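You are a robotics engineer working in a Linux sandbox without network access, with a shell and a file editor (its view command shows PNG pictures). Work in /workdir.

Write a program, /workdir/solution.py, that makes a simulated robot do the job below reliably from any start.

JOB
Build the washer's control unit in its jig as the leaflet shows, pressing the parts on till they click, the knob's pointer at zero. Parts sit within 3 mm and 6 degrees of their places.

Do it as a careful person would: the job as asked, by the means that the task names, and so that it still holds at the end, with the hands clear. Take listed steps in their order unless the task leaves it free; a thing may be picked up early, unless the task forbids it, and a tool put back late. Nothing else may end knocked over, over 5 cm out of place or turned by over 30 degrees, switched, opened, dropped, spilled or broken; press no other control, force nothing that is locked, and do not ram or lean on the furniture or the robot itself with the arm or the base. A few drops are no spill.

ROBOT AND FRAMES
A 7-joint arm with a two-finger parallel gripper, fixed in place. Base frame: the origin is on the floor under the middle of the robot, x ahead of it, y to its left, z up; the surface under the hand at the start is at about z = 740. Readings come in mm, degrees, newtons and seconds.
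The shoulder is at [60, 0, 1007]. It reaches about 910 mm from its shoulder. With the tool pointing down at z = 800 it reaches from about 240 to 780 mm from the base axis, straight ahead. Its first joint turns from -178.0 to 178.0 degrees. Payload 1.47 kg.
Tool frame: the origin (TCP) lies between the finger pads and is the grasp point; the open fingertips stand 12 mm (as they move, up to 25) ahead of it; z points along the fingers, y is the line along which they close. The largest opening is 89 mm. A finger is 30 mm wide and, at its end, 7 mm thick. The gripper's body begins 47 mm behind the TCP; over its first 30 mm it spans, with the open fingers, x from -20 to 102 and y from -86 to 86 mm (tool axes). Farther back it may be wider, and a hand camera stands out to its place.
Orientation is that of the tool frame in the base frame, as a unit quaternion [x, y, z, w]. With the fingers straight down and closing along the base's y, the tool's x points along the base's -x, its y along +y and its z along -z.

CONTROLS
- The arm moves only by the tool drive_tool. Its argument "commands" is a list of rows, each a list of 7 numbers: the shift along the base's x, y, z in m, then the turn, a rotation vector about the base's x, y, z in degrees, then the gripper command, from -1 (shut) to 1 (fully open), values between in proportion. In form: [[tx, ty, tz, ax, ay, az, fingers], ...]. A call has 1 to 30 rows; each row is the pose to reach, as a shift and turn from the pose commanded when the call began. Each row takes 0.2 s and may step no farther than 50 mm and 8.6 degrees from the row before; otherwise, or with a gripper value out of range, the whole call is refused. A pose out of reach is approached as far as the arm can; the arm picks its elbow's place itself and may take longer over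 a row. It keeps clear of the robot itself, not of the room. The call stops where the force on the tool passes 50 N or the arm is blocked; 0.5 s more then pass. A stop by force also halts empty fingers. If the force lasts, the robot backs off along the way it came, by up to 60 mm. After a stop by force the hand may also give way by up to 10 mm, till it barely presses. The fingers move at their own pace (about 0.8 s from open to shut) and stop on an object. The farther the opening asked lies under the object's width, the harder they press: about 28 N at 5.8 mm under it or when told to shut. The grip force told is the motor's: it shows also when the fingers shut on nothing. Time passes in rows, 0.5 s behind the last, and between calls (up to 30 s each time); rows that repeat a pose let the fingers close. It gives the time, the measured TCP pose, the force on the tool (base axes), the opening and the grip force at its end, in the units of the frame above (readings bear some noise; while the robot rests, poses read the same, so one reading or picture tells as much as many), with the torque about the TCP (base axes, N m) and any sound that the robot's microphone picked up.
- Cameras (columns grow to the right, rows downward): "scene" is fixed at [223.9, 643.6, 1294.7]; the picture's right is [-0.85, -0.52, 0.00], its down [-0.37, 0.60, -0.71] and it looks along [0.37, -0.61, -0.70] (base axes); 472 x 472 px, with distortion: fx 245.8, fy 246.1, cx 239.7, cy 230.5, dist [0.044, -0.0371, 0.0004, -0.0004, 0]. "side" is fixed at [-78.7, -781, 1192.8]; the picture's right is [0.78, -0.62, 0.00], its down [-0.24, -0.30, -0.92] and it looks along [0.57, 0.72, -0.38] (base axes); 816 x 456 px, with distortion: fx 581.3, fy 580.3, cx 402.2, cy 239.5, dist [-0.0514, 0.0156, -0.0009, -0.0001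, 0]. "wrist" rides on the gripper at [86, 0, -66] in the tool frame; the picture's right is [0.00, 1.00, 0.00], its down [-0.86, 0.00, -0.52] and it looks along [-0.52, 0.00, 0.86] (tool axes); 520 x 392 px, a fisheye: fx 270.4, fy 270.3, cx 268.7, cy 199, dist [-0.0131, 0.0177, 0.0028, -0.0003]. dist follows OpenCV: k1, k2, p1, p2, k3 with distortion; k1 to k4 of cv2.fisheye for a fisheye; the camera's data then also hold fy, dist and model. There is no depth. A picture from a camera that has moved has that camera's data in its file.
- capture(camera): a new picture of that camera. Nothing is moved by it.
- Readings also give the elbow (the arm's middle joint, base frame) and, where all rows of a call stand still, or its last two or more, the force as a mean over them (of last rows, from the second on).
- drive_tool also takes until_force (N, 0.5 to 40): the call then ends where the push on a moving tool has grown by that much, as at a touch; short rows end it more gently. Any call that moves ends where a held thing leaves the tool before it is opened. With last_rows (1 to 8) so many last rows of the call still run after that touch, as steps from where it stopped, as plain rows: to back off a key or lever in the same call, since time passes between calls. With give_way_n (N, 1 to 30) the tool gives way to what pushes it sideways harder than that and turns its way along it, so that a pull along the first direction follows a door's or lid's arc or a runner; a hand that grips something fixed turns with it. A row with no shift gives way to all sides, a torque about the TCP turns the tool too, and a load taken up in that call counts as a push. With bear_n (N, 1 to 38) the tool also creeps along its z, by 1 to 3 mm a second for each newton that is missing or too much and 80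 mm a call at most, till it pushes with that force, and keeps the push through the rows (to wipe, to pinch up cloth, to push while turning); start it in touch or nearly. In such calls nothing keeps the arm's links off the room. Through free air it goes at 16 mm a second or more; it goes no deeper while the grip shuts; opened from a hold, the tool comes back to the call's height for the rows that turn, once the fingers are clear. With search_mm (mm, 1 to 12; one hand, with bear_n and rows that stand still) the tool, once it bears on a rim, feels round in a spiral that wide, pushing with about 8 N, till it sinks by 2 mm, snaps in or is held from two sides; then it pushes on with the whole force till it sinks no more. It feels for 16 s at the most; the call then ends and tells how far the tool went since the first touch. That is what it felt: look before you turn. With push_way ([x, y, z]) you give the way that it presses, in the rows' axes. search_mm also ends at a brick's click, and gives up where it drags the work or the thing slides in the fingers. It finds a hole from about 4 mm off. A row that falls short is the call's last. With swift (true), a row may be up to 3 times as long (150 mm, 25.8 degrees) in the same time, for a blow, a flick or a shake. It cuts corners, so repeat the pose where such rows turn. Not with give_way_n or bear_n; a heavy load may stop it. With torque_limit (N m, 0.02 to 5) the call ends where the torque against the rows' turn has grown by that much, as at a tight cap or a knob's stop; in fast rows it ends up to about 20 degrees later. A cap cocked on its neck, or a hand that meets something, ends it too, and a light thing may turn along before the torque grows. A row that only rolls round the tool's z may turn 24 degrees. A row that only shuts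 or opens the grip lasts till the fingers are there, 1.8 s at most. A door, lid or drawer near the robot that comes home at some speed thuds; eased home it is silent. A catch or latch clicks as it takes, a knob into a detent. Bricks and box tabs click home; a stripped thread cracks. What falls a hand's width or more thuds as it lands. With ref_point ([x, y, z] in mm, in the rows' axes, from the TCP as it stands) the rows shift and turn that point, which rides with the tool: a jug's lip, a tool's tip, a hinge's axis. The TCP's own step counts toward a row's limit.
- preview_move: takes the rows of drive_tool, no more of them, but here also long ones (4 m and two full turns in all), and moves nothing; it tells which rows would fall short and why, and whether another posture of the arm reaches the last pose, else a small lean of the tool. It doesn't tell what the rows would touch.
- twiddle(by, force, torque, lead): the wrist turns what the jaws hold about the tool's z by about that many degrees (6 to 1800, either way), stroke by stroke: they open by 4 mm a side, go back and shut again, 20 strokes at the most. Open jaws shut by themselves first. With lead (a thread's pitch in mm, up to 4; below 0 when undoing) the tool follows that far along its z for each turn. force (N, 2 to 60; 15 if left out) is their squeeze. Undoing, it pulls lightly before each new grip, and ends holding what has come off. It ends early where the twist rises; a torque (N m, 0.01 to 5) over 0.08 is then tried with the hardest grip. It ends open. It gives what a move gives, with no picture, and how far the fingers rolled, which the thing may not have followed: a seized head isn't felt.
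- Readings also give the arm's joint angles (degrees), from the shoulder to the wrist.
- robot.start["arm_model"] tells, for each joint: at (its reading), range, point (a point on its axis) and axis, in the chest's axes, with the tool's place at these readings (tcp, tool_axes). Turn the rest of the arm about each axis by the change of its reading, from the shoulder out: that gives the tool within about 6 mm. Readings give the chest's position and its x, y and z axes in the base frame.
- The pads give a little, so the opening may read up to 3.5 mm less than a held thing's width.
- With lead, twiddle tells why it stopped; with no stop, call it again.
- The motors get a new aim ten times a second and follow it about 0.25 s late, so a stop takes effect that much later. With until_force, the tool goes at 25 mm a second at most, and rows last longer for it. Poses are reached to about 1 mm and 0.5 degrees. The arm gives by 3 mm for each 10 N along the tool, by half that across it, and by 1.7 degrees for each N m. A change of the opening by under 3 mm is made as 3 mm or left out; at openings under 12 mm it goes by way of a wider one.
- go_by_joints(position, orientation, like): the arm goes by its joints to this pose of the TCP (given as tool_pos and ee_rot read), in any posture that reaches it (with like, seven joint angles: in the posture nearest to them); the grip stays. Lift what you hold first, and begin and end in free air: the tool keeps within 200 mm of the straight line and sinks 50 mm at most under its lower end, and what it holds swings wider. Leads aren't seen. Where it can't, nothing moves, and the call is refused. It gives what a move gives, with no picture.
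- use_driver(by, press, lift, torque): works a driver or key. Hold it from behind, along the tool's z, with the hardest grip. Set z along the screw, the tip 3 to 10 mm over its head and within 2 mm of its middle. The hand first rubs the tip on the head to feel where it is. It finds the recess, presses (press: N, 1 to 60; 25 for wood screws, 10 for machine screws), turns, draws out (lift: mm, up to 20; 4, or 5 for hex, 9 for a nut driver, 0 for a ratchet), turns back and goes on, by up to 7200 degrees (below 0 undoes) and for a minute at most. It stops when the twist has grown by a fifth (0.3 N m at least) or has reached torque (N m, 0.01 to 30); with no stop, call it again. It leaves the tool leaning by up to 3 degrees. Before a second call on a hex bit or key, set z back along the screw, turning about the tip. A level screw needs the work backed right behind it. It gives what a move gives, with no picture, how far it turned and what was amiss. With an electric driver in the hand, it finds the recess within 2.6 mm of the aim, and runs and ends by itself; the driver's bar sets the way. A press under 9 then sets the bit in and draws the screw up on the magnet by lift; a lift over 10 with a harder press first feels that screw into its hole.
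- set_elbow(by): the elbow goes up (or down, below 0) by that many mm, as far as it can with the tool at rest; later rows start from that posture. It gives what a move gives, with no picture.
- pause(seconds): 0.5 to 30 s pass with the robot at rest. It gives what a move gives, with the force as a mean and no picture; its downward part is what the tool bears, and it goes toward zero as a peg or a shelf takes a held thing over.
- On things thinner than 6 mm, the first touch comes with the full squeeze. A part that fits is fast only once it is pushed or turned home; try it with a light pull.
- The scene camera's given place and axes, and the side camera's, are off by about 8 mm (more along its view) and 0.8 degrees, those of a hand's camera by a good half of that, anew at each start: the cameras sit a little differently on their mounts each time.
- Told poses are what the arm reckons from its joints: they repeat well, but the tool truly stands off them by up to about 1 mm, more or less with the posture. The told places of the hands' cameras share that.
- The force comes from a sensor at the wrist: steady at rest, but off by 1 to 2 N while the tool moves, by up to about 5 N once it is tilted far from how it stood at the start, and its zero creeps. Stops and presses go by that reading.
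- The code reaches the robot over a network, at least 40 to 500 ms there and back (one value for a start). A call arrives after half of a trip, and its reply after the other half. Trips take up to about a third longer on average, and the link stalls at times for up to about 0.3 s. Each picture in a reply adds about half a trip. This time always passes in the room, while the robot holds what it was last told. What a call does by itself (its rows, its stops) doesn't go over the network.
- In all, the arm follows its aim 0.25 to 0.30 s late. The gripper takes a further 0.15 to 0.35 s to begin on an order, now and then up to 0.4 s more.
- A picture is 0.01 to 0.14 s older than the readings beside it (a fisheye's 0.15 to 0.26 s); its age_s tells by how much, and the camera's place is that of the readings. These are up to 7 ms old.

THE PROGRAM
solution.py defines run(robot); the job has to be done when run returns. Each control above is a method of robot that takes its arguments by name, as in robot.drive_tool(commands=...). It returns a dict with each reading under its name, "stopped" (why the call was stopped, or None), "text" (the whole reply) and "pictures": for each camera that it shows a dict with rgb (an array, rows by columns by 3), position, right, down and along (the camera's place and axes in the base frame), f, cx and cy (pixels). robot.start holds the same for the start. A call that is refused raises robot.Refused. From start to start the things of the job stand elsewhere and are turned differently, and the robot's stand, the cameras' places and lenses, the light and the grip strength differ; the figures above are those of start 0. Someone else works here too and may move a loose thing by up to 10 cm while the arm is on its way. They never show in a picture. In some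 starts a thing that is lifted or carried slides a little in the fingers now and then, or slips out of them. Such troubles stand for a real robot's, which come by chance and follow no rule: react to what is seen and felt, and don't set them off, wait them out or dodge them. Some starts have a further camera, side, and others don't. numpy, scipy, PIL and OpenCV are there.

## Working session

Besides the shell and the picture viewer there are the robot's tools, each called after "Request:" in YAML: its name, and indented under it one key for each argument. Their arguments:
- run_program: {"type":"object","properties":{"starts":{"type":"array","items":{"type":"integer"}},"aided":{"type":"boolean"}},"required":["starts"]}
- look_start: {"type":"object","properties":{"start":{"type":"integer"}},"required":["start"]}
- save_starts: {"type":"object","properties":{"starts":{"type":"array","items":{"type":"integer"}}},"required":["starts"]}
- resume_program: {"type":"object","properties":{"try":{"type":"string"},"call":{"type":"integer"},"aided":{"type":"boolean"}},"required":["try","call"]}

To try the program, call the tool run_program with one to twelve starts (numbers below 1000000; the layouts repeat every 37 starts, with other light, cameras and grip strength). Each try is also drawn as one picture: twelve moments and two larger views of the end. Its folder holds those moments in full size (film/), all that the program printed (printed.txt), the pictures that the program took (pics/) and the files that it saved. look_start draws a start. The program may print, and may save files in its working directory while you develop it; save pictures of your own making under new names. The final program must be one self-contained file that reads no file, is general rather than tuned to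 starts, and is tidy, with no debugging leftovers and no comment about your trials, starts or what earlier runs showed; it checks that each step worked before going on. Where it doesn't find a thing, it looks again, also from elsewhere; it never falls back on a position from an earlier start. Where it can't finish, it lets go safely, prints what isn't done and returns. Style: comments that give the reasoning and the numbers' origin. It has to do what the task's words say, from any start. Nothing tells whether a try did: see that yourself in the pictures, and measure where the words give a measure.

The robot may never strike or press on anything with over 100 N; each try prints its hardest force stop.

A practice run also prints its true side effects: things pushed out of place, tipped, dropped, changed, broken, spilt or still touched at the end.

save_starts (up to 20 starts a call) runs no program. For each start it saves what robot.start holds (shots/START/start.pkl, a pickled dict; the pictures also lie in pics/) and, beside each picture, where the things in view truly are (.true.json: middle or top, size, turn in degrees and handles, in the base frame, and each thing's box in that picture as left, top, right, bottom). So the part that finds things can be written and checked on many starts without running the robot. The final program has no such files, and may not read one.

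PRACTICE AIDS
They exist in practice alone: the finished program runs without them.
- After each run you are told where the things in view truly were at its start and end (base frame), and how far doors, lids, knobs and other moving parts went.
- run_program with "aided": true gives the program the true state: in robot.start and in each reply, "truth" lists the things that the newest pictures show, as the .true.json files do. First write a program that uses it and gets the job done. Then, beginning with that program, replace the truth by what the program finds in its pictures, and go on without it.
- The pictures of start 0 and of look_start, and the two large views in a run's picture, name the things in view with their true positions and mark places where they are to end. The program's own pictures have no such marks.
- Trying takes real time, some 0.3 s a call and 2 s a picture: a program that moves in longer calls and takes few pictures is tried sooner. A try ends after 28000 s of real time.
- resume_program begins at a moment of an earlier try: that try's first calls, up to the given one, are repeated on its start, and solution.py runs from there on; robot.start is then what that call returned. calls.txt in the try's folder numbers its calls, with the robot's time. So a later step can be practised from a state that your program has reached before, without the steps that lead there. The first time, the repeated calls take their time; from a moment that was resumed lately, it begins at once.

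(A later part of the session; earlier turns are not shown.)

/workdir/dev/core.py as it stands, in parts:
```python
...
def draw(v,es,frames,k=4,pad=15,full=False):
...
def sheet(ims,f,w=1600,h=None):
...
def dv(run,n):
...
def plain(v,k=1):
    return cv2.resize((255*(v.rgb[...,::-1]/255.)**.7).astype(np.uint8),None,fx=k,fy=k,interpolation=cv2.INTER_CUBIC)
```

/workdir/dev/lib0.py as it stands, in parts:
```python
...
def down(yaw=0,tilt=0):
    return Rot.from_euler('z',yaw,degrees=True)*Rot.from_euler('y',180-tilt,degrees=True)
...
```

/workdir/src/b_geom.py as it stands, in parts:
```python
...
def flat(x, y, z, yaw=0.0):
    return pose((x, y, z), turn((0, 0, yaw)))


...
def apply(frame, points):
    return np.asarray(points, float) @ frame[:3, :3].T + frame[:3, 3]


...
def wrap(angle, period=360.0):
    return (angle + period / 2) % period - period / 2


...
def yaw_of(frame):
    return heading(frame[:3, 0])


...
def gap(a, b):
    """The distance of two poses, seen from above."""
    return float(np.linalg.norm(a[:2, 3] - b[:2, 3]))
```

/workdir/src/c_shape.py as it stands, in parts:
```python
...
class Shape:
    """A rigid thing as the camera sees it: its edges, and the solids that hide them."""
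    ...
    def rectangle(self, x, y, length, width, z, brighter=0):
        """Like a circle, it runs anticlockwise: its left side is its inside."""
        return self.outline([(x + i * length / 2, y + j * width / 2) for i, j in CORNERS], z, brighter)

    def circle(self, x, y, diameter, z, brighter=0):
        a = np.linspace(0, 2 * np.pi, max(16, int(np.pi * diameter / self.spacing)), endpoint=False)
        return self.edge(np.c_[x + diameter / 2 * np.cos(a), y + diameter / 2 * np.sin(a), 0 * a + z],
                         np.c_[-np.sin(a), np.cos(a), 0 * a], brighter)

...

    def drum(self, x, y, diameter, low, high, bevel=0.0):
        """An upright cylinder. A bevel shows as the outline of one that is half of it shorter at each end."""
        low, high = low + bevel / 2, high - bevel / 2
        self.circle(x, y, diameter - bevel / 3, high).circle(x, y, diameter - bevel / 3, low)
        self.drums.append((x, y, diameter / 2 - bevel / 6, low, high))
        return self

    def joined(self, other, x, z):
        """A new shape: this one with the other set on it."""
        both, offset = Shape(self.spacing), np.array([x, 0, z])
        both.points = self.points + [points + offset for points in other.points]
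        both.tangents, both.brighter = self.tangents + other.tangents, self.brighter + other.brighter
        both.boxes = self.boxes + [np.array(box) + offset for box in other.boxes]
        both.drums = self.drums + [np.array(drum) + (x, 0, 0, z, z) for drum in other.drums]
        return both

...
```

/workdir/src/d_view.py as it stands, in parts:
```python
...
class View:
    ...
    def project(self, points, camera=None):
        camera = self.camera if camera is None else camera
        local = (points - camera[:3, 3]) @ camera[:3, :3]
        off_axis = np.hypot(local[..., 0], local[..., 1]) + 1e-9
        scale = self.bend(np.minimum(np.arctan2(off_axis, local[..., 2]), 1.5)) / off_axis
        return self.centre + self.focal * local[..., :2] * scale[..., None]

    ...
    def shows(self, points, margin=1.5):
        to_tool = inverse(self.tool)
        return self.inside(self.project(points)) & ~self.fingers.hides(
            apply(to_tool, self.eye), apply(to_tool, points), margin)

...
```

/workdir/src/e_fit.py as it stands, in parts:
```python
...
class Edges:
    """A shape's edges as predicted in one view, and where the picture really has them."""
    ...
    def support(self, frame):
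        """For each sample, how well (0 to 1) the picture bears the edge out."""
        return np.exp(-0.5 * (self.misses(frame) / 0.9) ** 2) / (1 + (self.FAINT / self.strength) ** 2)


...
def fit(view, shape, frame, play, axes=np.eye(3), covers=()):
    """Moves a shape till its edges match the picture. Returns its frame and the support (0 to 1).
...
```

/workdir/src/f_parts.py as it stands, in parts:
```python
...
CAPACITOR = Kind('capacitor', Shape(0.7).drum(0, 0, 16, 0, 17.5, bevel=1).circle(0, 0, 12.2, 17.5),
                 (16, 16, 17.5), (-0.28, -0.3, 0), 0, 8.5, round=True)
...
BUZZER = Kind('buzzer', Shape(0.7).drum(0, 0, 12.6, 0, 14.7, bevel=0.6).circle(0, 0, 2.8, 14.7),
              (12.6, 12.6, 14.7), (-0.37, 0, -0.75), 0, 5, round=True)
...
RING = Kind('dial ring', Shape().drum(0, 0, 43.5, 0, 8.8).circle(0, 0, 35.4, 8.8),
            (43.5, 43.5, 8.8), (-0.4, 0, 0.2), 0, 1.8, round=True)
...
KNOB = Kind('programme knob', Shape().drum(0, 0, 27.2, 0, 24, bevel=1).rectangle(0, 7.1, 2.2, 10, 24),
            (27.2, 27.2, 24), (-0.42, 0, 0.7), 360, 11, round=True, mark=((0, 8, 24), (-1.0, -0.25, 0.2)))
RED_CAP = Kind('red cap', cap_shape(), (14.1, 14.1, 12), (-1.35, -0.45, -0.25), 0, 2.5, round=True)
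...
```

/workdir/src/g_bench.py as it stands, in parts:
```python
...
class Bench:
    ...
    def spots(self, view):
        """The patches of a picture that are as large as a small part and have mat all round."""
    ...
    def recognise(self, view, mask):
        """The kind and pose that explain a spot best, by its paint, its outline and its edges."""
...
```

Request:
run_program:
  starts: [0,1]
  aided: true

```text
start 0: the program ran to its end; ended at 573 s after 413 calls; force stops 0; side effects: none; picture: runs/014_start0/film.png
truly, at the start (base frame, mm): unit housing middle [369.0, 383.0, 748.0], turned -81.0 degrees; circuit board middle [633.0, 288.0, 750.0], turned -90.0 degrees; purple capacitor middle [289.0, -95.0, 749.0], turned -39.0 degrees; selector switch middle [383.0, -198.0, 751.0], turned -52.0 degrees; display module middle [331.0, -402.0, 748.0], turned 121.0 degrees; buzzer middle [374.0, -265.0, 748.0], turned 59.0 degrees; relay middle [277.0, 116.0, 748.0], turned 42.0 degrees; relay middle [512.0, -169.0, 748.0], turned 64.0 degrees; relay middle [549.0, -402.0, 748.0], turned -109.0 degrees; fascia middle [520.0, 349.0, 753.0], turned -78.0 degrees; display bezel middle [443.0, -296.0, 744.0], turned -121.0 degrees; dial ring middle [314.0, -34.0, 744.0], turned 108.0 degrees; programme knob middle [459.0, -219.0, 752.0], turned 119.0 degrees; red button cap middle [431.0, -166.0, 746.0], turned -44.0 degrees; grey button cap middle [582.0, -118.0, 746.0], turned -96.0 degrees; grey button cap middle [313.0, 19.0, 746.0], turned -167.0 degrees
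truly, at the end (base frame, mm): unit housing middle [454.0, 49.0, 759.0], turned -90.0 degrees; circuit board middle [454.0, 39.0, 767.0], turned -90.0 degrees; purple capacitor middle [454.0, 148.0, 768.0], turned -114.0 degrees; selector switch middle [454.0, 113.0, 777.0], turned -179.0 degrees; display module middle [454.0, 39.0, 768.0], turned -90.0 degrees; buzzer middle [454.0, 1.0, 767.0], turned 154.0 degrees; relay middle [454.0, -23.0, 768.0], turned 90.0 degrees; relay middle [454.0, -47.0, 768.0], turned 90.0 degrees; relay middle [454.0, -71.0, 768.0], turned -89.0 degrees; fascia middle [454.0, 40.0, 776.0], turned -90.0 degrees; display bezel middle [499.0, -224.0, 744.0], turned 67.0 degrees; dial ring middle [454.0, 114.0, 787.0], turned 16.0 degrees; programme knob middle [458.0, -219.0, 752.0], turned 119.0 degrees; red button cap middle [431.0, -166.0, 746.0], turned -44.0 degrees; grey button cap middle [582.0, -118.0, 746.0], turned -96.0 degrees; grey button cap middle [313.0, 19.0, 746.0], turned -167.0 degrees
Stopped: no display bezel was found. Not fitted: display bezel, programme knob, red cap, grey cap, grey cap, grey cap, green cap

start 1: the program ran to its end; ended at 697 s after 497 calls; force stops 0; side effects: none; picture: runs/014_start1/film.png
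truly, at the start (base frame, mm): unit housing middle [417.0, 480.0, 748.0], turned -76.0 degrees; circuit board middle [544.0, 502.0, 750.0], turned -95.0 degrees; purple capacitor middle [427.0, -155.0, 749.0], turned 51.0 degrees; selector switch middle [708.0, 24.0, 751.0], turned -35.0 degrees; display module middle [501.0, -254.0, 748.0], turned 98.0 degrees; buzzer middle [553.0, -300.0, 748.0], turned 17.0 degrees; relay middle [453.0, -361.0, 748.0], turned 141.0 degrees; relay middle [439.0, -116.0, 748.0], turned -21.0 degrees; relay middle [676.0, 117.0, 748.0], turned -138.0 degrees; fascia middle [744.0, 506.0, 753.0], turned -175.0 degrees; display bezel middle [397.0, -361.0, 744.0], turned 132.0 degrees; dial ring middle [435.0, 173.0, 744.0], turned -103.0 degrees; programme knob middle [808.0, -236.0, 752.0], turned -56.0 degrees; red button cap middle [692.0, -96.0, 746.0], turned 148.0 degrees; grey button cap middle [632.0, -79.0, 746.0], turned -95.0 degrees; grey button cap middle [517.0, -367.0, 746.0], turned 107.0 degrees
truly, at the end (base frame, mm): unit housing middle [554.0, 149.0, 759.0], turned -90.0 degrees; circuit board middle [554.0, 139.0, 767.0], turned -90.0 degrees; purple capacitor middle [554.0, 248.0, 768.0], turned -24.0 degrees; selector switch middle [554.0, 213.0, 777.0], turned 180.0 degrees; display module middle [554.0, 139.0, 768.0], turned -90.0 degrees; buzzer middle [554.0, 101.0, 767.0], turned 107.0 degrees; relay middle [554.0, 29.0, 768.0], turned -91.0 degrees; relay middle [554.0, 53.0, 768.0], turned 89.0 degrees; relay middle [554.0, 77.0, 767.0], turned -89.0 degrees; fascia middle [554.0, 140.0, 776.0], turned -90.0 degrees; display bezel middle [554.0, 140.0, 787.0], turned -90.0 degrees; dial ring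 middle [554.0, 214.0, 787.0], turned 33.0 degrees; programme knob middle [554.0, 213.0, 795.0], turned -95.0 degrees; red button cap middle [554.0, 254.0, 788.0], turned 148.0 degrees; grey button cap middle [554.0, 72.0, 788.0], turned -5.0 degrees; grey button cap middle [554.0, 50.0, 788.0], turned -133.0 degrees
```

```bash
cd /workdir && grep -A200 '===== fascia' runs/014_start0/log.txt | cut -c1-190 | grep -v stock; grep -A200 '===== fascia' runs/014_start1/log.txt | cut -c1-170 | grep -v 'light\|unloaded'
```

```text
 387.7 c261 v57 ===== fascia 0
 393.1 c264 v58 refitted <fascia [521.1 349.2] -78 b=0.70>
 393.1 c264 v58 seen fascia <fascia [521.1 349.2] -78 b=0.70> (<seat yaw -78 lean 0/0> None)
 399.1 c267 v58 gripped 58.70 59 27.80 [-0.25  0.15 -0.14]
 399.1 c268 v58    truth in tool fascia [-0.18 -0.29 -0.29] -0.18 (259.00 59.00 27.00)
 399.1 c268 v59 held [-0.53  0.   -0.21] [ 0.   -0.16  0.  ] 0.27 [-1.07  0.2   0.  ] [ 0.    0.   -0.19] 0.27
 404.2 c272 v59    truth in tool fascia [ 0.05 -0.27 -0.19] -0.16 (259.00 59.00 27.00)
 404.2 c272 v60 held [-0.61  0.   -0.18] [ 0.   -0.82  0.  ] 0.38 [-1.13  0.21  0.  ] [-0.   -0.   -0.13] 0.31
 408.1 c274 v60 touch [0.11 1.02 1.  ] [ 0.   -0.    0.03] (-0.30 0.30 0.80) 0 58.70
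 409.8 c275 v60 light [0.01 1.12 0.8 ] [-0.16 -0.    0.03] (-0.20 0.90 11.40) 0 58.70
 411.5 c276 v60 press [-0.09  0.62 -0.5 ] [-0.24 -0.08  0.03] (-1.20 1.30 24.20) 1 58.70
 413.0 c277 v60 unloaded [-0.08 -0.38 -0.4 ] [-0.24 -0.08  0.27] (1.40 -0.70 3.50) 1 58.70
 417.8 c281 v61 base fascia [ 0.02 -0.5 ] -0.03 0.67
 417.8 c281 v61 ===== dial ring -74
 422.1 c284 v62 seen dial ring <dial ring [315.4 -34.1] 0 b=0.63> (<seat yaw -180 lean 0/0> None)
 428.6 c287 v62 gripped 42.90 43.50 27.80 [-0.06  0.13 -0.16]
 428.6 c288 v62    truth in tool dial ring [-0.4  -0.2  -0.39] 0.00 (44.00 44.00 9.00)
 428.6 c288 v63 held [-0.36  0.   -0.04] [-0.  -1.1  0. ] 0.62 [-0.67  0.47 -0.  ] [ 0.  0. -0.] 0.64
 434.9 c292 v63    truth in tool dial ring [ 0.11  0.27 -0.29] -0.16 (44.00 44.00 9.00)
 434.9 c292 v64 base fascia [ 0.51 -0.6 ] -0.01 0.58
 434.9 c292 v64 held [ 0.59 -0.   -1.04] [0.   0.49 0.  ] 0.74 [-0.49 -0.15 -0.  ] [ 0. -0. -0.] 0.67
 438.7 c294 v64 touch [0.07 0.71 1.  ] [-0.    0.16 -0.07] (0.50 0.50 0.90) 0 42.90
 440.4 c295 v64 light [-0.43 -0.89  0.9 ] [ 0.16 -0.32 -0.07] (-0.50 -0.10 12.40) 0 42.90
 442.2 c296 v64 press [-0.63 -0.69 -2.3 ] [ 0.08 -0.08 -0.23] (-1.70 -0.70 25.80) 1 42.20
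 443.7 c297 v64 unloaded [-0.23  0.51 -2.  ] [ 0.41 -0.24 -0.39] (2.20 2.00 3.20) 1 42.20
 448.6 c301 v65 base fascia [ 0.36 -0.75] -0.00 0.80
 448.6 c301 v65 inspected [-0.47  0.06] -0.00 0.71
 448.6 c301 v65 ===== display bezel 0
 452.7 c304 v66 seen display bezel <display bezel [ 444.4 -296.3] 59 b=0.66> (<seat yaw 59 lean 0/0> None)
 458.5 c307 v66 gripped 28.10 27.70 28.00 [-0.06 -0.13  0.31]
 458.5 c308 v66    truth in tool display bezel [-0.1   0.56 -0.34] 0.33 (50.00 28.00 9.00)
 458.5 c308 v67 held [-1.95  0.    2.49] [ 0.   -2.08 -0.  ] 0.86 [ 0.8  -0.45  0.  ] [-0.   -0.    0.01] 0.67
 462.3 c310 !! the held thing left the tool; the commanded pose is now the measured one ['heard: thud'] 0.0
 462.3 c310 v67 DROPPED [ 465.54 -242.16  869.66]
 466.4 c313 v68 looked round ()
 500.2 c346 v79 !! REFUSED it found no way there; nothing moved [ 186.73 -298.32  984.06] [-67.   -42.66   0.   154.44   0.01  53.21  -0.01] [-37.3  -8.4  -1.3 148.5  -3.3  -3.1   2.8]
 573.2 c412 v101 END 403.85 23.71
 408.6 c292 v63 ===== fascia 0
 414.4 c295 v64 refitted <fascia [744.3 505.8] -175 b=0.70>
 414.4 c295 v64 seen fascia <fascia [744.3 505.8] -175 b=0.70> (<shift yaw -170 lean 44/-6> [[556.2 387.9 740.1]])
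 420.7 c298 v64 gripped 60.70 59 27.80 [ 0.22 -0.27 -0.49]
 420.7 c299 v64    truth in tool fascia [ 0.07  0.02 -0.45] 0.40 (259.00 59.00 27.00)
 420.7 c299 v65 held [ 0.18  0.   -0.03] [-0.    0.21 -0.  ] 0.64 [0.34 0.48 0.  ] [-0.   -0.   -0.21] 0.64
 426.0 c303 v65    truth in tool fascia [-0.15 -0.23 -0.02] 0.05 (259.00 59.00 27.00)
 426.0 c303 v66 held [ 0.56 -0.   -0.22] [-0.    0.02 -0.  ] 0.64 [0.55 0.12 0.  ] [ 0.   -0.   -0.17] 0.64
 428.6 c304 v66 laid [ 0.65  0.5  -0.07] (-0.30 -0.30 0.40) 60.70
 436.5 c310 v67 refitted <fascia [557.8 388.3] -172 b=0.69>
 436.5 c310 v67 seen fascia <fascia [557.8 388.3] -172 b=0.69> (<seat yaw -172 lean 0/0> None)
 442.1 c313 v67 gripped 59.20 59 27.70 [-0.75  0.12 -0.43]
 442.1 c314 v67    truth in tool fascia [-0.84  0.04 -0.38] -0.15 (259.00 59.00 27.00)
 442.1 c314 v68 held [-0.43  0.   -0.29] [-0.   -0.04 -0.  ] 0.36 [-0.51  0.02  0.  ] [-0.    0.   -0.07] 0.36
 448.0 c318 v68    truth in tool fascia [-0.91 -0.58  0.02] 0.00 (259.00 59.00 27.00)
 448.0 c318 v69 held [-0.37  0.   -0.13] [ 0.   -0.96 -0.  ] 0.46 [0.61 0.32 0.  ] [ 0.   -0.    0.03] 0.34
 451.5 c320 v69 touch [0.34 0.02 1.1 ] [-0.24 -0.08 -0.25] (0.30 0.30 0.70) 0 59.20
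 454.7 c322 v69 press [ 0.93  0.82 -0.4 ] [-0.24 -0.08  0.08] (0.30 0.40 23.50) 1 59.20
 460.5 c327 v70 base fascia [-0.26 -1.08] -0.04 0.67
 460.5 c327 v70 ===== dial ring -74
 463.9 c330 v71 seen dial ring <dial ring [435.  173.2] 0 b=0.72> (<seat yaw -45 lean 0/0> None)
 470.0 c333 v71 gripped 44.00 43.50 28.00 [ 0.23  0.38 -0.25]
 470.0 c334 v71    truth in tool dial ring [ 0.54  0.23 -0.48] -0.23 (44.00 44.00 9.00)
 470.0 c334 v72 held [-1.4   0.    1.85] [ 0.   -3.16 -0.  ] 0.60 [0.13 0.57 0.  ] [ 0. -0. -0.] 0.68
 478.1 c338 v72    truth in tool dial ring [ 0.2   0.63 -0.39] -0.32 (44.00 44.00 9.00)
 478.1 c338 v73 base fascia [ 0.27 -1.11] 0.04 0.72
 478.1 c338 v73 held [-0.44  0.    0.11] [ 0.   -0.63 -0.  ] 0.69 [-0.38 -0.    0.  ] [ 0.  0. -0.] 0.72
 481.6 c340 v73 touch [-1.22 -0.37  1.3 ] [ 0.08  0.08 -0.11] (0.00 0.00 1.00) 0 44.00
 484.8 c342 v73 press [-1.42 -0.58 -2.4 ] [ 0.24 -0.4   0.05] (-2.50 -1.40 26.80) 1 44.00
 490.9 c347 v74 base fascia [-0.13 -1.21] -0.02 0.77
 490.9 c347 v74 inspected [0.16 0.14] -0.00 0.67
 490.9 c347 v74 ===== display bezel 0
 495.6 c350 v75 seen display bezel <display bezel [ 397.  -361.7] 133 b=0.61> (<seat yaw -227 lean 0/0> None)
 500.9 c353 v75 gripped 28.40 27.70 27.60 [-0.23  0.16  0.42]
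 500.9 c354 v75    truth in tool display bezel [ 0.25  0.01 -0.43] 1.03 (50.00 28.00 9.00)
 500.9 c354 v76 held [-0.69  0.    0.29] [ 0.   -0.08 -0.  ] 0.78 [-0.45 -0.02 -0.  ] [ 0.    0.   -1.09] 0.70
 506.1 c358 v76    truth in tool display bezel [ 0.27 -0.26 -0.64] 0.92 (50.00 28.00 9.00)
 506.1 c358 v77 base fascia [-0.34 -0.75] 0.03 0.73
 506.1 c358 v77 held [-0.93 -0.    1.25] [-0.   -0.19  0.  ] 0.79 [0.22 0.43 0.  ] [-0.   -0.   -0.82] 0.74
 509.6 c360 v77 touch [0.36 0.17 1.2 ] [-0.16  0.    0.27] (-0.10 0.20 0.70) 0 27.90
 512.9 c362 v77 press [0.38 1.37 0.1 ] [-0.32  0.    0.03] (-1.80 -0.90 25.50) 1 27.90
 519.1 c367 v78 base fascia [-0.64 -0.58] 0.00 0.63
 519.1 c367 v78 inspected [0.23 0.12] 0.11 0.64
 519.1 c367 v78 ===== programme knob -74
 525.2 c370 v79 seen programme knob <programme knob [ 808.  -235.9] -56 b=0.77> (<shift yaw -191 lean 20/0> [[ 573.4 -166.9  740.1]])
 531.2 c373 v79 gripped 26.80 27.20 28.10 [ 0.04 -0.16  0.39]
 531.2 c374 v79    truth in tool programme knob [-0.27 -0.71  0.02] -0.17 (27.00 27.00 24.00)
 531.2 c374 v80 held [ 0.18 -0.   -0.03] [ 0.   -0.43  0.  ] 0.69 [ 0.25 -0.29  0.  ] [-0.   -0.   -1.14] 0.77
 536.8 c378 v80    truth in tool programme knob [-0.47  0.2   0.05] 0.22 (27.00 27.00 24.00)
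 536.8 c378 v81 held [-1.75  0.    2.96] [ 0.   5.4 -0. ] 0.60 [0.32 0.02 0.  ] [ 0.    0.   -1.74] 0.62
 539.4 c379 v81 laid [ 0.57 -1.    0.1 ] (0.10 0.20 0.60) 26.80
 546.2 c385 v82 seen programme knob <programme knob [ 574.1 -167.9] -60 b=0.79> (<seat yaw -240 lean 0/0> None)
 551.5 c388 v82 gripped 26.80 27.20 27.40 [-0.01 -0.01 -0.07]
 551.5 c389 v82    truth in tool programme knob [-0.86 -0.41  0.11] -3.25 (27.00 27.00 24.00)
 551.5 c389 v83 held [-0.18 -0.    1.23] [-0.    5.41 -0.  ] 0.64 [0.42 0.05 0.  ] [ 0.   -0.   -1.68] 0.66
 556.5 c393 v83    truth in tool programme knob [-0.67  0.6   0.52] -3.32 (27.00 27.00 24.00)
 556.5 c393 v84 base fascia [-0.38 -1.07] -0.04 0.65
 556.5 c393 v84 held [-0.45 -0.    0.88] [-0.    1.05  0.  ] 0.43 [0.09 0.27 0.  ] [-0.    0.   -1.08] 0.47
 559.5 c395 v84 touch [ 0.02 -0.46 10.  ] [-0.33 -0.16  0.03] (0.10 0.10 0.10) 0 26.80
 562.7 c397 v84 press [-0.08 -0.36 -0.7 ] [-0.   -0.32  0.03] (-3.20 -1.60 25.50) 1 26.80
 568.5 c402 v85 base fascia [-0.7  -1.11] 0.03 0.72
 568.5 c402 v85 inspected [ 1.77 -0.59] 2.82 0.58
 568.5 c402 v85 ===== red cap -114
 573.8 c405 v86 seen red cap <red cap [691.6 -96.7] 0 b=0.60> (<seat yaw 90 lean 0/0> None)
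 578.8 c408 v86 gripped 13.60 14.10 28.10 [-0.1  -0.22 -0.  ]
 578.8 c409 v86    truth in tool red button cap [-0.7  -0.26  0.11] 0.00 (14.00 14.00 12.00)
 578.8 c409 v87 held [ 2.93  0.   -1.78] [-0.   10.04  0.  ] 0.75 [0.47 0.49 0.  ] [0. 0. 0.] 0.70
 583.3 c413 v87    truth in tool red button cap [-0.06 -0.2   0.11] -0.16 (14.00 14.00 12.00)
 583.3 c413 v88 base fascia [-0.78 -1.04] 0.08 0.59
 583.3 c413 v88 held [-0.19  0.    1.17] [-0.    9.09  0.  ] 0.85 [0.4  0.32 0.  ] [ 0.  0. -0.] 0.76
 586.7 c415 v88 touch [ 0.03 -0.5   4.8 ] [-0.08  0.24  0.09] (0.00 -0.90 0.70) 0 13.60
 594.1 c421 v89 base fascia [-0.32 -1.08] 0.03 0.75
 594.1 c421 v89 inspected [ 4.41 -0.24] 0.00 0.47
 594.1 c421 v89 ===== grey cap 46
 598.8 c424 v90 seen grey cap <grey cap [669.3 171.6] 0 b=0.64> (<seat yaw -180 lean 0/0> None)
 604.2 c427 v90 gripped 13.60 14.10 27.70 [-0.08 -0.23 -0.3 ]
 604.2 c428 v91 held [-1.21  0.    1.82] [-0.    5.98  0.  ] 0.61 [-0.81  0.82  0.  ] [-0.  0.  0.] 0.44
 609.9 c432 v92 base fascia [-0.64 -0.9 ] -0.02 0.63
 609.9 c432 v92 held [ 2.91 -0.   -1.12] [ 0.   10.56 -0.  ] 0.70 [ 1.06  0.13 -0.  ] [0. 0. 0.] 0.75
 613.4 c434 v92 touch [0.74 0.6  1.2 ] [ 0.08  0.08 -0.26] (-0.10 -0.10 0.40) 0 13.60
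 620.2 c440 v93 base fascia [-0.5  -0.53] 0.05 0.68
 620.2 c440 v93 inspected [-0.05  0.24] 0.00 0.72
 620.2 c440 v93 ===== grey cap 68
 624.6 c443 v94 seen grey cap <grey cap [632.8 -78.7] 0 b=0.62> (<seat yaw -180 lean 0/0> None)
 630.0 c446 v94 gripped 14.10 14.10 28.10 [-0.37 -0.23 -0.4 ]
 630.0 c447 v94    truth in tool grey button cap [-0.73 -0.54  0.12] 0.11 (14.00 14.00 12.00)
 630.0 c447 v95 held [-3.52  0.    4.04] [-0.    6.61  0.  ] 0.62 [ 0.43 -0.09  0.  ] [-0.  0.  0.] 0.55
 635.2 c451 v95    truth in tool grey button cap [-0.27  0.14  0.02] 0.00 (14.00 14.00 12.00)
 635.2 c451 v96 base fascia [-0.72 -1.1 ] -0.07 0.69
 635.2 c451 v96 held [1.13 0.   0.27] [-0.   10.47  0.  ] 0.63 [ 0.55  0.15 -0.  ] [0. 0. 0.] 0.68
 638.8 c453 v96 touch [0.15 0.02 1.1 ] [-0.16 -0.    0.1 ] (-0.10 0.10 0.90) 0 14.10
 646.1 c459 v97 base fascia [-0.36 -0.8 ] 0.00 0.69
 646.1 c459 v97 inspected [-0.1  -0.22] 0.00 0.69
 646.1 c459 v97 ===== grey cap 90
 650.0 c462 v98 seen grey cap <grey cap [ 516.7 -366.8] 0 b=0.55> (<seat yaw -210 lean 0/0> None)
 655.6 c465 v98 gripped 14.10 14.10 28.00 [-0.1   0.06 -0.4 ]
 655.6 c466 v98    truth in tool grey button cap [ 0.3  -0.02  0.12] 0.02 (14.00 14.00 12.00)
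 655.6 c466 v99 held [-1.14  0.    2.01] [ 0.    7.88 -0.  ] 0.70 [-1.61 -0.04  0.  ] [ 0. -0. -0.] 0.44
 660.9 c470 v99    truth in tool grey button cap [ 0.6  -0.74  0.22] 0.16 (14.00 14.00 12.00)
 660.9 c470 v100 base fascia [-0.22 -1.15] -0.10 0.74
 660.9 c470 v100 held [ 2.16  0.   -0.3 ] [ 0.   10.43  0.  ] 0.72 [ 1.03  0.13 -0.  ] [-0. -0. -0.] 0.72
 664.3 c472 v100 touch [0.46 0.44 1.1 ] [ 0.16  0.   -0.33] (0.00 -0.20 1.00) 0 14.10
 671.9 c478 v101 base fascia [ 0.31 -0.52] -0.03 0.70
 671.9 c478 v101 inspected [-0.28  0.01] 0.00 0.58
 671.9 c478 v101 ===== green cap 112
 675.8 c481 v102 seen green cap <green cap [ 490.6 -164.1] 0 b=0.71> (<seat yaw -180 lean 0/0> None)
 681.0 c484 v102 gripped 14.10 14.10 27.60 [-0.13  0.3   0.3 ]
 681.0 c485 v103 held [ 1.26  0.   -0.11] [ 0.    8.44 -0.  ] 0.70 [ 0.71 -0.68 -0.  ] [-0. -0.  0.] 0.60
 686.1 c489 v104 base fascia [-0.3  -1.13] -0.04 0.73
 686.1 c489 v104 held [0.1  0.   1.41] [-0.    9.01  0.  ] 0.62 [0.67 0.18 0.  ] [0. 0. 0.] 0.69
 689.6 c491 v104 touch [-0.25  0.22  1.1 ] [-0.08 -0.08 -0.27] (0.00 -0.10 1.30) 0 14.10
 696.9 c497 v105 base fascia [ 0.23 -0.93] 0.04 0.70
 696.9 c497 v105 inspected [-0.43  0.03] 0.00 0.59
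 696.9 c497 v105 END 511.94 23.70
```

View /workdir/runs/014_start1/film.png

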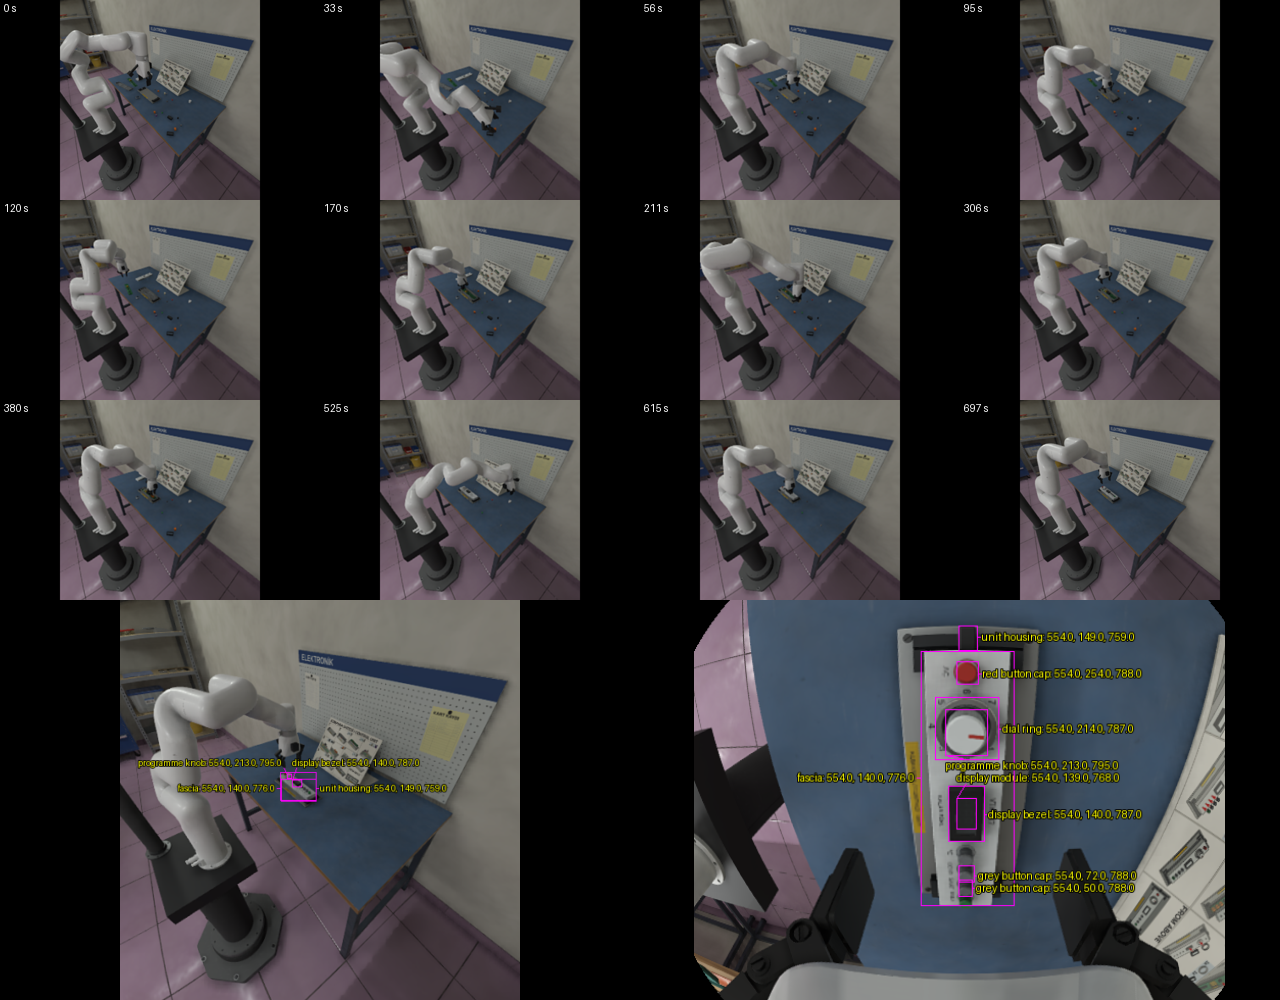

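```bash
cd /workdir/dev && cat > t1.py <<'EOF'
from core import *
def crop(v,p,r=35,k=6):
    c=v.project(np.array(p,float)).round().astype(int); im=cv2.copyMakeBorder(plain(v),r,r,r,r,0)
    return cv2.resize(im[c[1]:c[1]+2*r,c[0]:c[0]+2*r],None,fx=k,fy=k,interpolation=cv2.INTER_CUBIC)
ims=[]
v=dv('014_start0',66); ims.append(crop(v,(443,-296,744),45,4))
v=dv('014_start0',68); ims.append(crop(v,(499,-224,744),30))
print([t for t in v.d['truth'] if 'bezel' in t['name']])
for m,mask in v.bench.spots(v):
    if np.hypot(m[0]-499,m[1]+224)<30: t=v.bench.recognise(v,mask); print(m,t and (t.kind.name,t.belief))
for n in (79,82,83,84,85,105):
    v=dv('014_start1',n); t=[t for t in v.d['truth'] if 'knob' in t['name']][0]; print(n,t)
    f=flat(*t['centre'][:2],t['foot_top_z'][0],t['yaw'])
    ims.append(crop(v,t['centre'],45 if n in(83,84) else 30,4 if n in (83,84) else 6))
for n in (87,88,92,96):
    v=dv('014_start1',n); ims.append(crop(v,v.held.middle,30,6))
sheet(ims,'/workdir/tmp/a.png',1500)
EOF
python3 t1.py
```

```text
[{'name': 'display bezel', 'centre': [499.0, -224.0, 744.0], 'size': [50.0, 28.0, 9.0], 'yaw': 67.0, 'tilt': 180, 'foot_top_z': [740.0, 749.0]}]
[ 485.06 -223.11  748.21] ('dial ring', np.float64(0.1537168495925453))
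79 {'name': 'programme knob', 'centre': [808.0, -236.0, 752.0], 'size': [27.0, 27.0, 24.0], 'yaw': -56.0, 'tilt': 0, 'foot_top_z': [740.0, 764.0]}
82 {'name': 'programme knob', 'centre': [574.0, -167.0, 752.0], 'size': [27.0, 27.0, 24.0], 'yaw': -63.0, 'tilt': 0, 'foot_top_z': [740.0, 764.0]}
83 {'name': 'programme knob', 'centre': [574.0, -167.0, 752.0], 'size': [27.0, 27.0, 24.0], 'yaw': -63.0, 'tilt': 0, 'foot_top_z': [740.0, 764.0]}
84 {'name': 'programme knob', 'centre': [554.0, 215.0, 820.0], 'size': [27.0, 27.0, 24.0], 'yaw': -93.0, 'tilt': 0, 'foot_top_z': [808.0, 833.0]}
85 {'name': 'programme knob', 'centre': [554.0, 214.0, 795.0], 'size': [27.0, 27.0, 24.0], 'yaw': -95.0, 'tilt': 0, 'foot_top_z': [783.0, 807.0]}
105 {'name': 'programme knob', 'centre': [554.0, 213.0, 795.0], 'size': [27.0, 27.0, 24.0], 'yaw': -95.0, 'tilt': 0, 'foot_top_z': [783.0, 807.0]}
```

View /workdir/tmp/a.png

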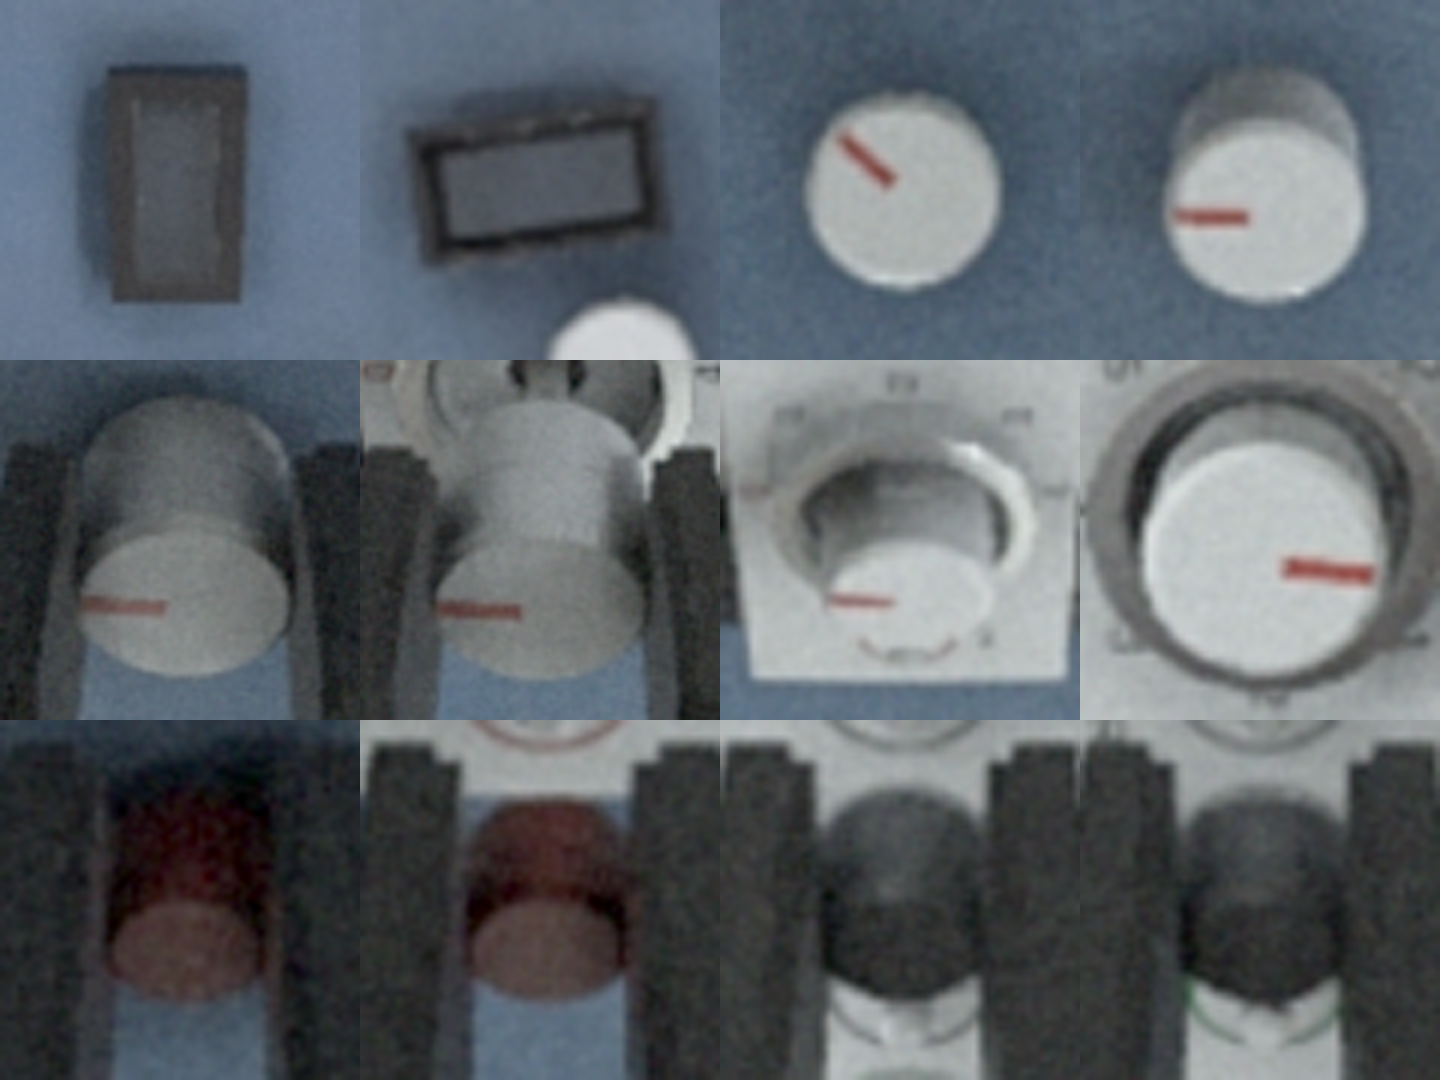

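```bash
cd /workdir/dev
cat > t2.py <<'EOF'
from core import *
import re
# gather (view, true frame) for round parts, in hand and at hover
def cases(name,kind):
    out=[]
    for run in ('014_start0','014_start1'):
        for f in sorted(glob.glob(f'/workdir/runs/{run}/v*.pkl')):
            d=pickle.load(open(f,'rb'))
            if not d['truth'] or d['mat'] is None or not d['unit']: continue
            for t in d['truth']:
                if name in t['name'] and t['tilt']==0:
                    c=np.array(t['centre']); eye=np.array(d['pic']['position'])
                    if np.linalg.norm(c-eye)<250:
                        v=dv(run,int(f[-7:-4])); fr=flat(c[0],c[1],c[2]-kind.size[2]/2,t['yaw'])
                        if c[2]<756 and not (v.held and gap(v.held.frame,fr)<3): fr[2,3]=d['level']
                        elif v.held and gap(v.held.frame,fr)<3: fr[2,3]=v.held.frame[2,3]
                        else: continue
                        if v.shows(c[None],0).all(): out.append((v,fr))
    return out
def polar(v,fr,r,z,ang):
    return apply(fr,np.stack([r*np.cos(ang),r*np.sin(ang),z+0*r*ang],-1))
ims=[]
for name,kind in (('knob',KNOB),('red button',RED_CAP),('capacitor',CAPACITOR),('buzzer',BUZZER),('ring',RING)):
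    cs=sorted(cases(name,kind),key=lambda c:np.linalg.norm(c[0].eye-c[1][:3,3])); print(name,len(cs))
    for v,fr in cs[:3]+cs[-1:]:
        f,s=fit(v,kind.shape,fr,(1.5,1.5,0,0,0,0))
        e=Edges(v,kind.shape,f,2); ims.append(draw(v,[e],[f],8,6))
sheet(ims,'/workdir/tmp/a.png',1600,380)
EOF
python3 t2.py
```

```text
knob 14
red button 17
capacitor 7
buzzer 10
ring 25
```

View /workdir/tmp/a.png

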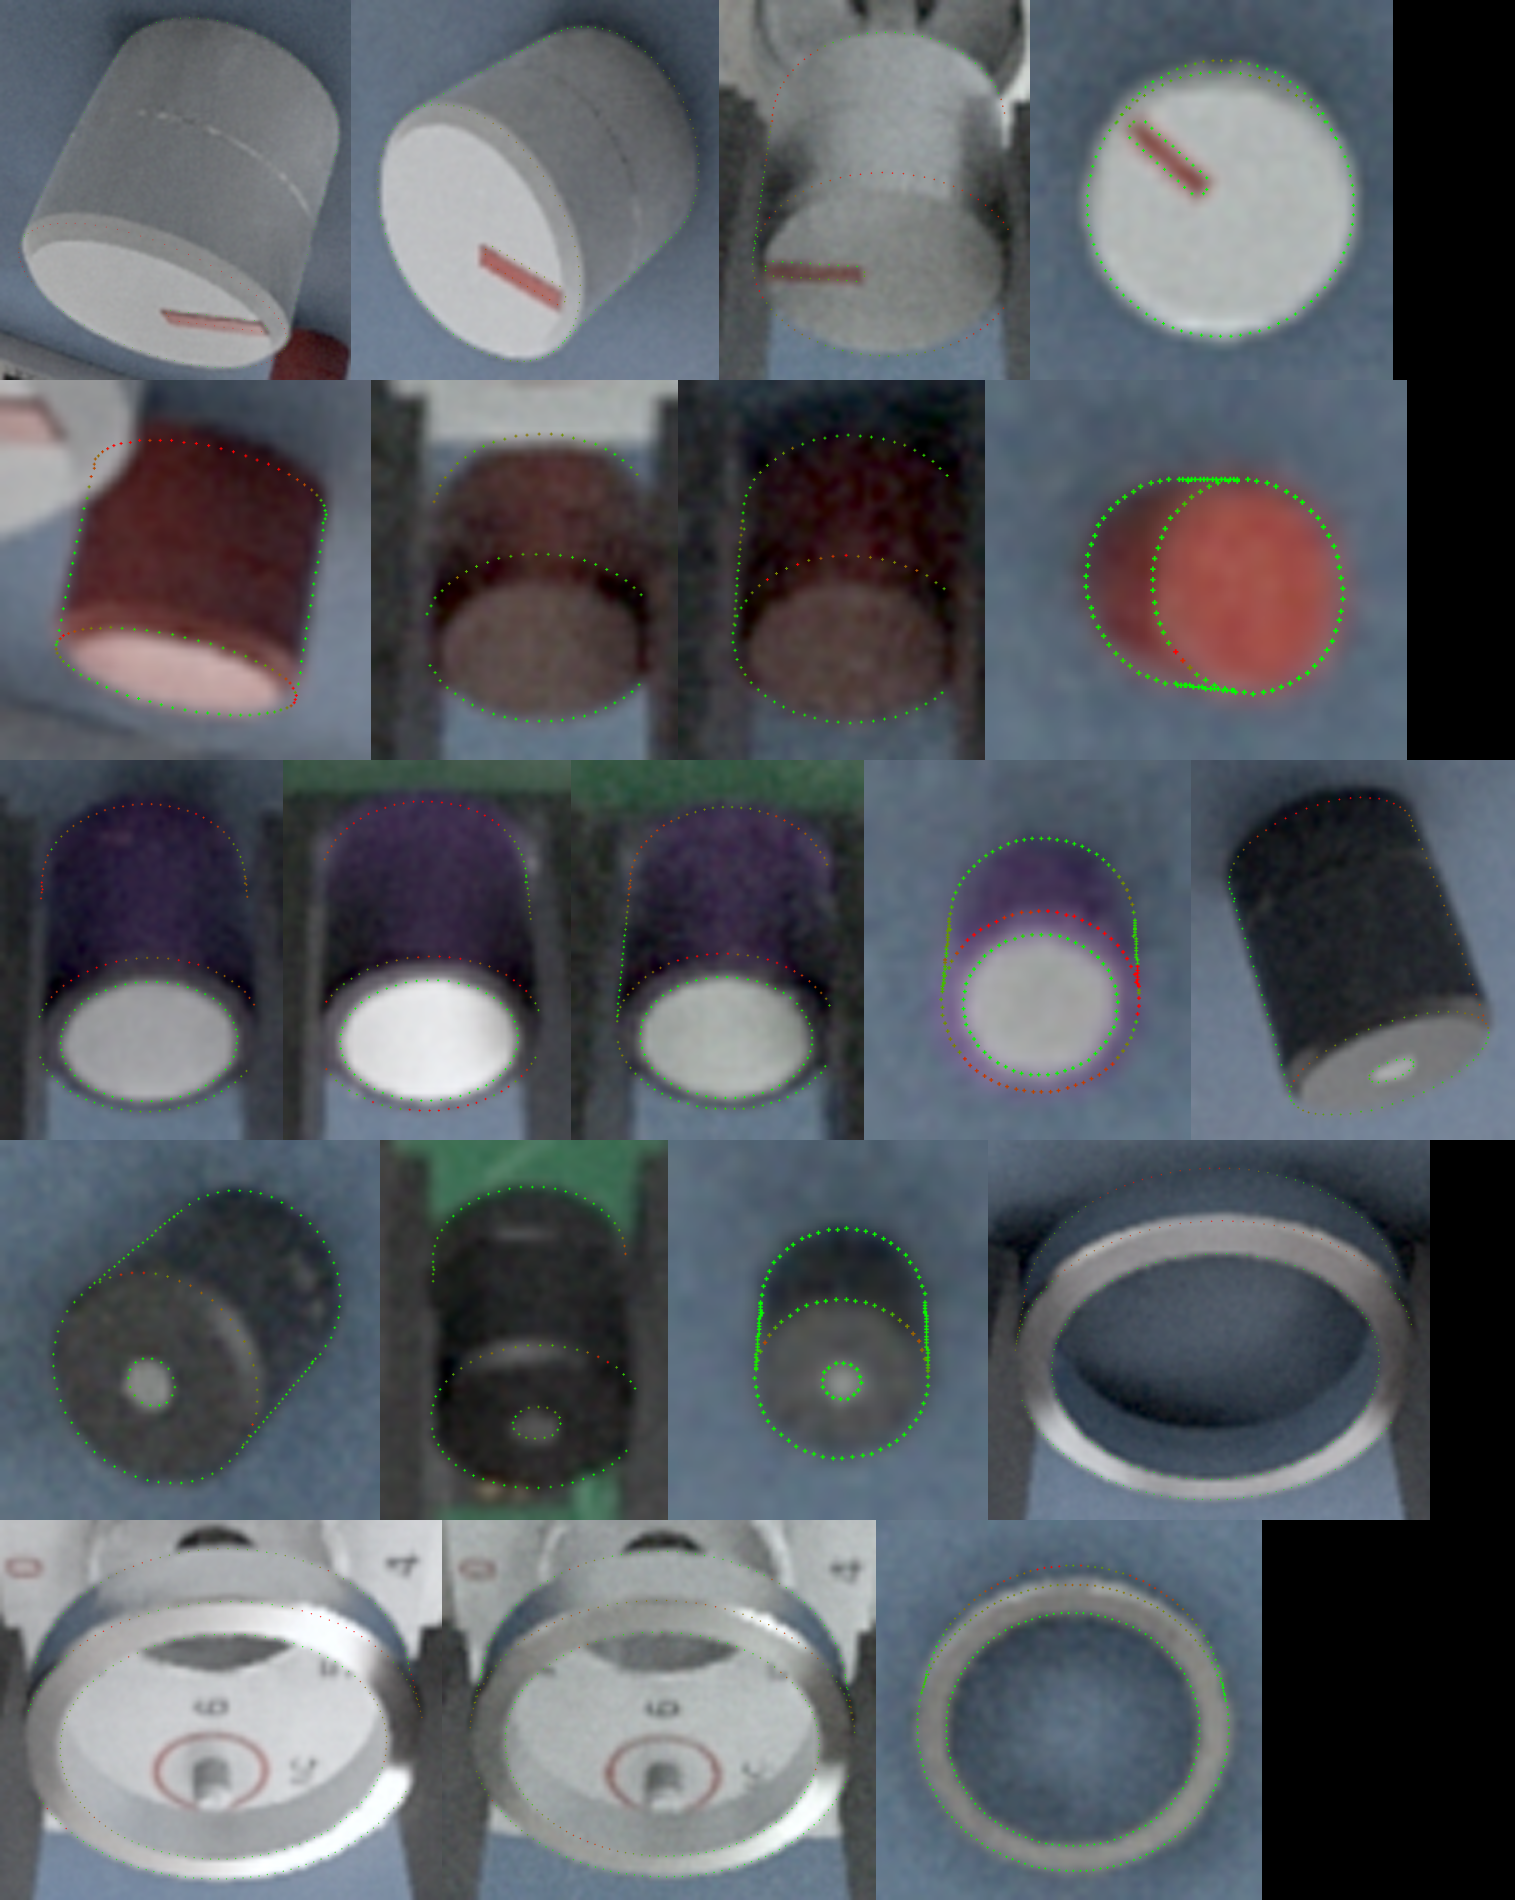

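```bash
cd /workdir && python3 - <<'EOF'
p='src/c_shape.py'; s=open(p).read()
a=s.index('    def drum('); b=s.index('    def joined')
s=s[:a]+'''    def drum(self, x, y, diameter, low, high, bevel=0.0):
        """An upright cylinder, its top edge bevelled at 45 degrees."""
        self.circle(x, y, diameter - 2 * bevel, high).circle(x, y, diameter, low)
        self.drums.append((x, y, diameter / 2, low, high - bevel))
        if bevel:
            self.circle(x, y, diameter, high - bevel)
            self.drums.append((x, y, diameter / 2 - bevel, high - bevel, high))
        return self

'''+s[b:]
open(p,'w').write(s)
EOF
cd dev; python3 - <<'EOF'
s=open('t2.py').read(); s=s[:s.index('ims=[]')]
s+='''
def tune(cs,make,x0,yaw):
    x=np.array(x0,float); frs=[fr for v,fr in cs]
    for it in range(4):
        sh=make(x); frs=[fit(v,sh,f,(1.2,1.2,0,0,0,3*yaw))[0] for (v,_),f in zip(cs,frs)]
        def score(x):
            sh=make(x); r=[]
            for (v,_),f in zip(cs,frs):
                e=Edges(v,sh,f,2); r.append(np.average(e.support(f),weights=e.foreshortening))
            return np.mean(r)
        for i in range(len(x)):
            ds=np.array([-.4,-.2,0,.2,.4]); sc=[score(x+d*np.eye(len(x))[i]) for d in ds]
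            p=np.polyfit(ds,sc,2); x[i]+=np.clip(-p[1]/2/p[0],-.4,.4) if p[0]<0 else ds[np.argmax(sc)]
    print(x,score(x))
    if yaw: print([ (int(np.linalg.norm(v.eye-f[:3,3])),round(wrap(yaw_of(f)-yaw_of(fr)),1)) for (v,fr),f in zip(cs,frs)])
tune(cases('knob',KNOB),lambda x:Shape().drum(0,0,x[0],x[1],x[2],x[3]).rectangle(0,x[4],x[5],x[6],x[7]),[27.2,0,24,1.2,7.1,2.2,10,24.3],1)
tune(cases('red button',RED_CAP),lambda x:Shape(.7).drum(0,0,x[0],x[1],x[2],x[3]),[14.1,0,12,1.2],0)
tune(cases('capacitor',CAPACITOR),lambda x:Shape(.7).drum(0,0,x[0],x[1],x[2],x[3]).circle(0,0,x[4],x[2]),[16,0,17.5,.6,12.2],0)
tune(cases('buzzer',BUZZER),lambda x:Shape(.7).drum(0,0,x[0],x[1],x[2],x[3]).circle(0,0,x[4],x[2]),[12.8,0,14.7,.5,2.8],0)
'''
open('t3.py','w').write(s)
EOF
python3 t3.py
```

```text
[27.26  0.38 23.98  1.43  7.12  2.34 10.16 24.22] 0.7874818911693904
[(198, 1.6), (78, -1.8), (168, 1.3), (229, 0.6), (252, 1.5), (165, 0.9), (216, 0.8), (125, 1.1), (253, -0.2), (145, -0.7), (145, -0.8), (242, -0.2), (143, -1.9), (143, -1.4)]
[13.8   0.61 11.85  0.9 ] 0.8234592713368964
[15.39 -0.69 17.29  1.63 12.2 ] 0.7412231847609149
[12.7   0.23 14.78  0.57  2.68] 0.7814569207317286
```

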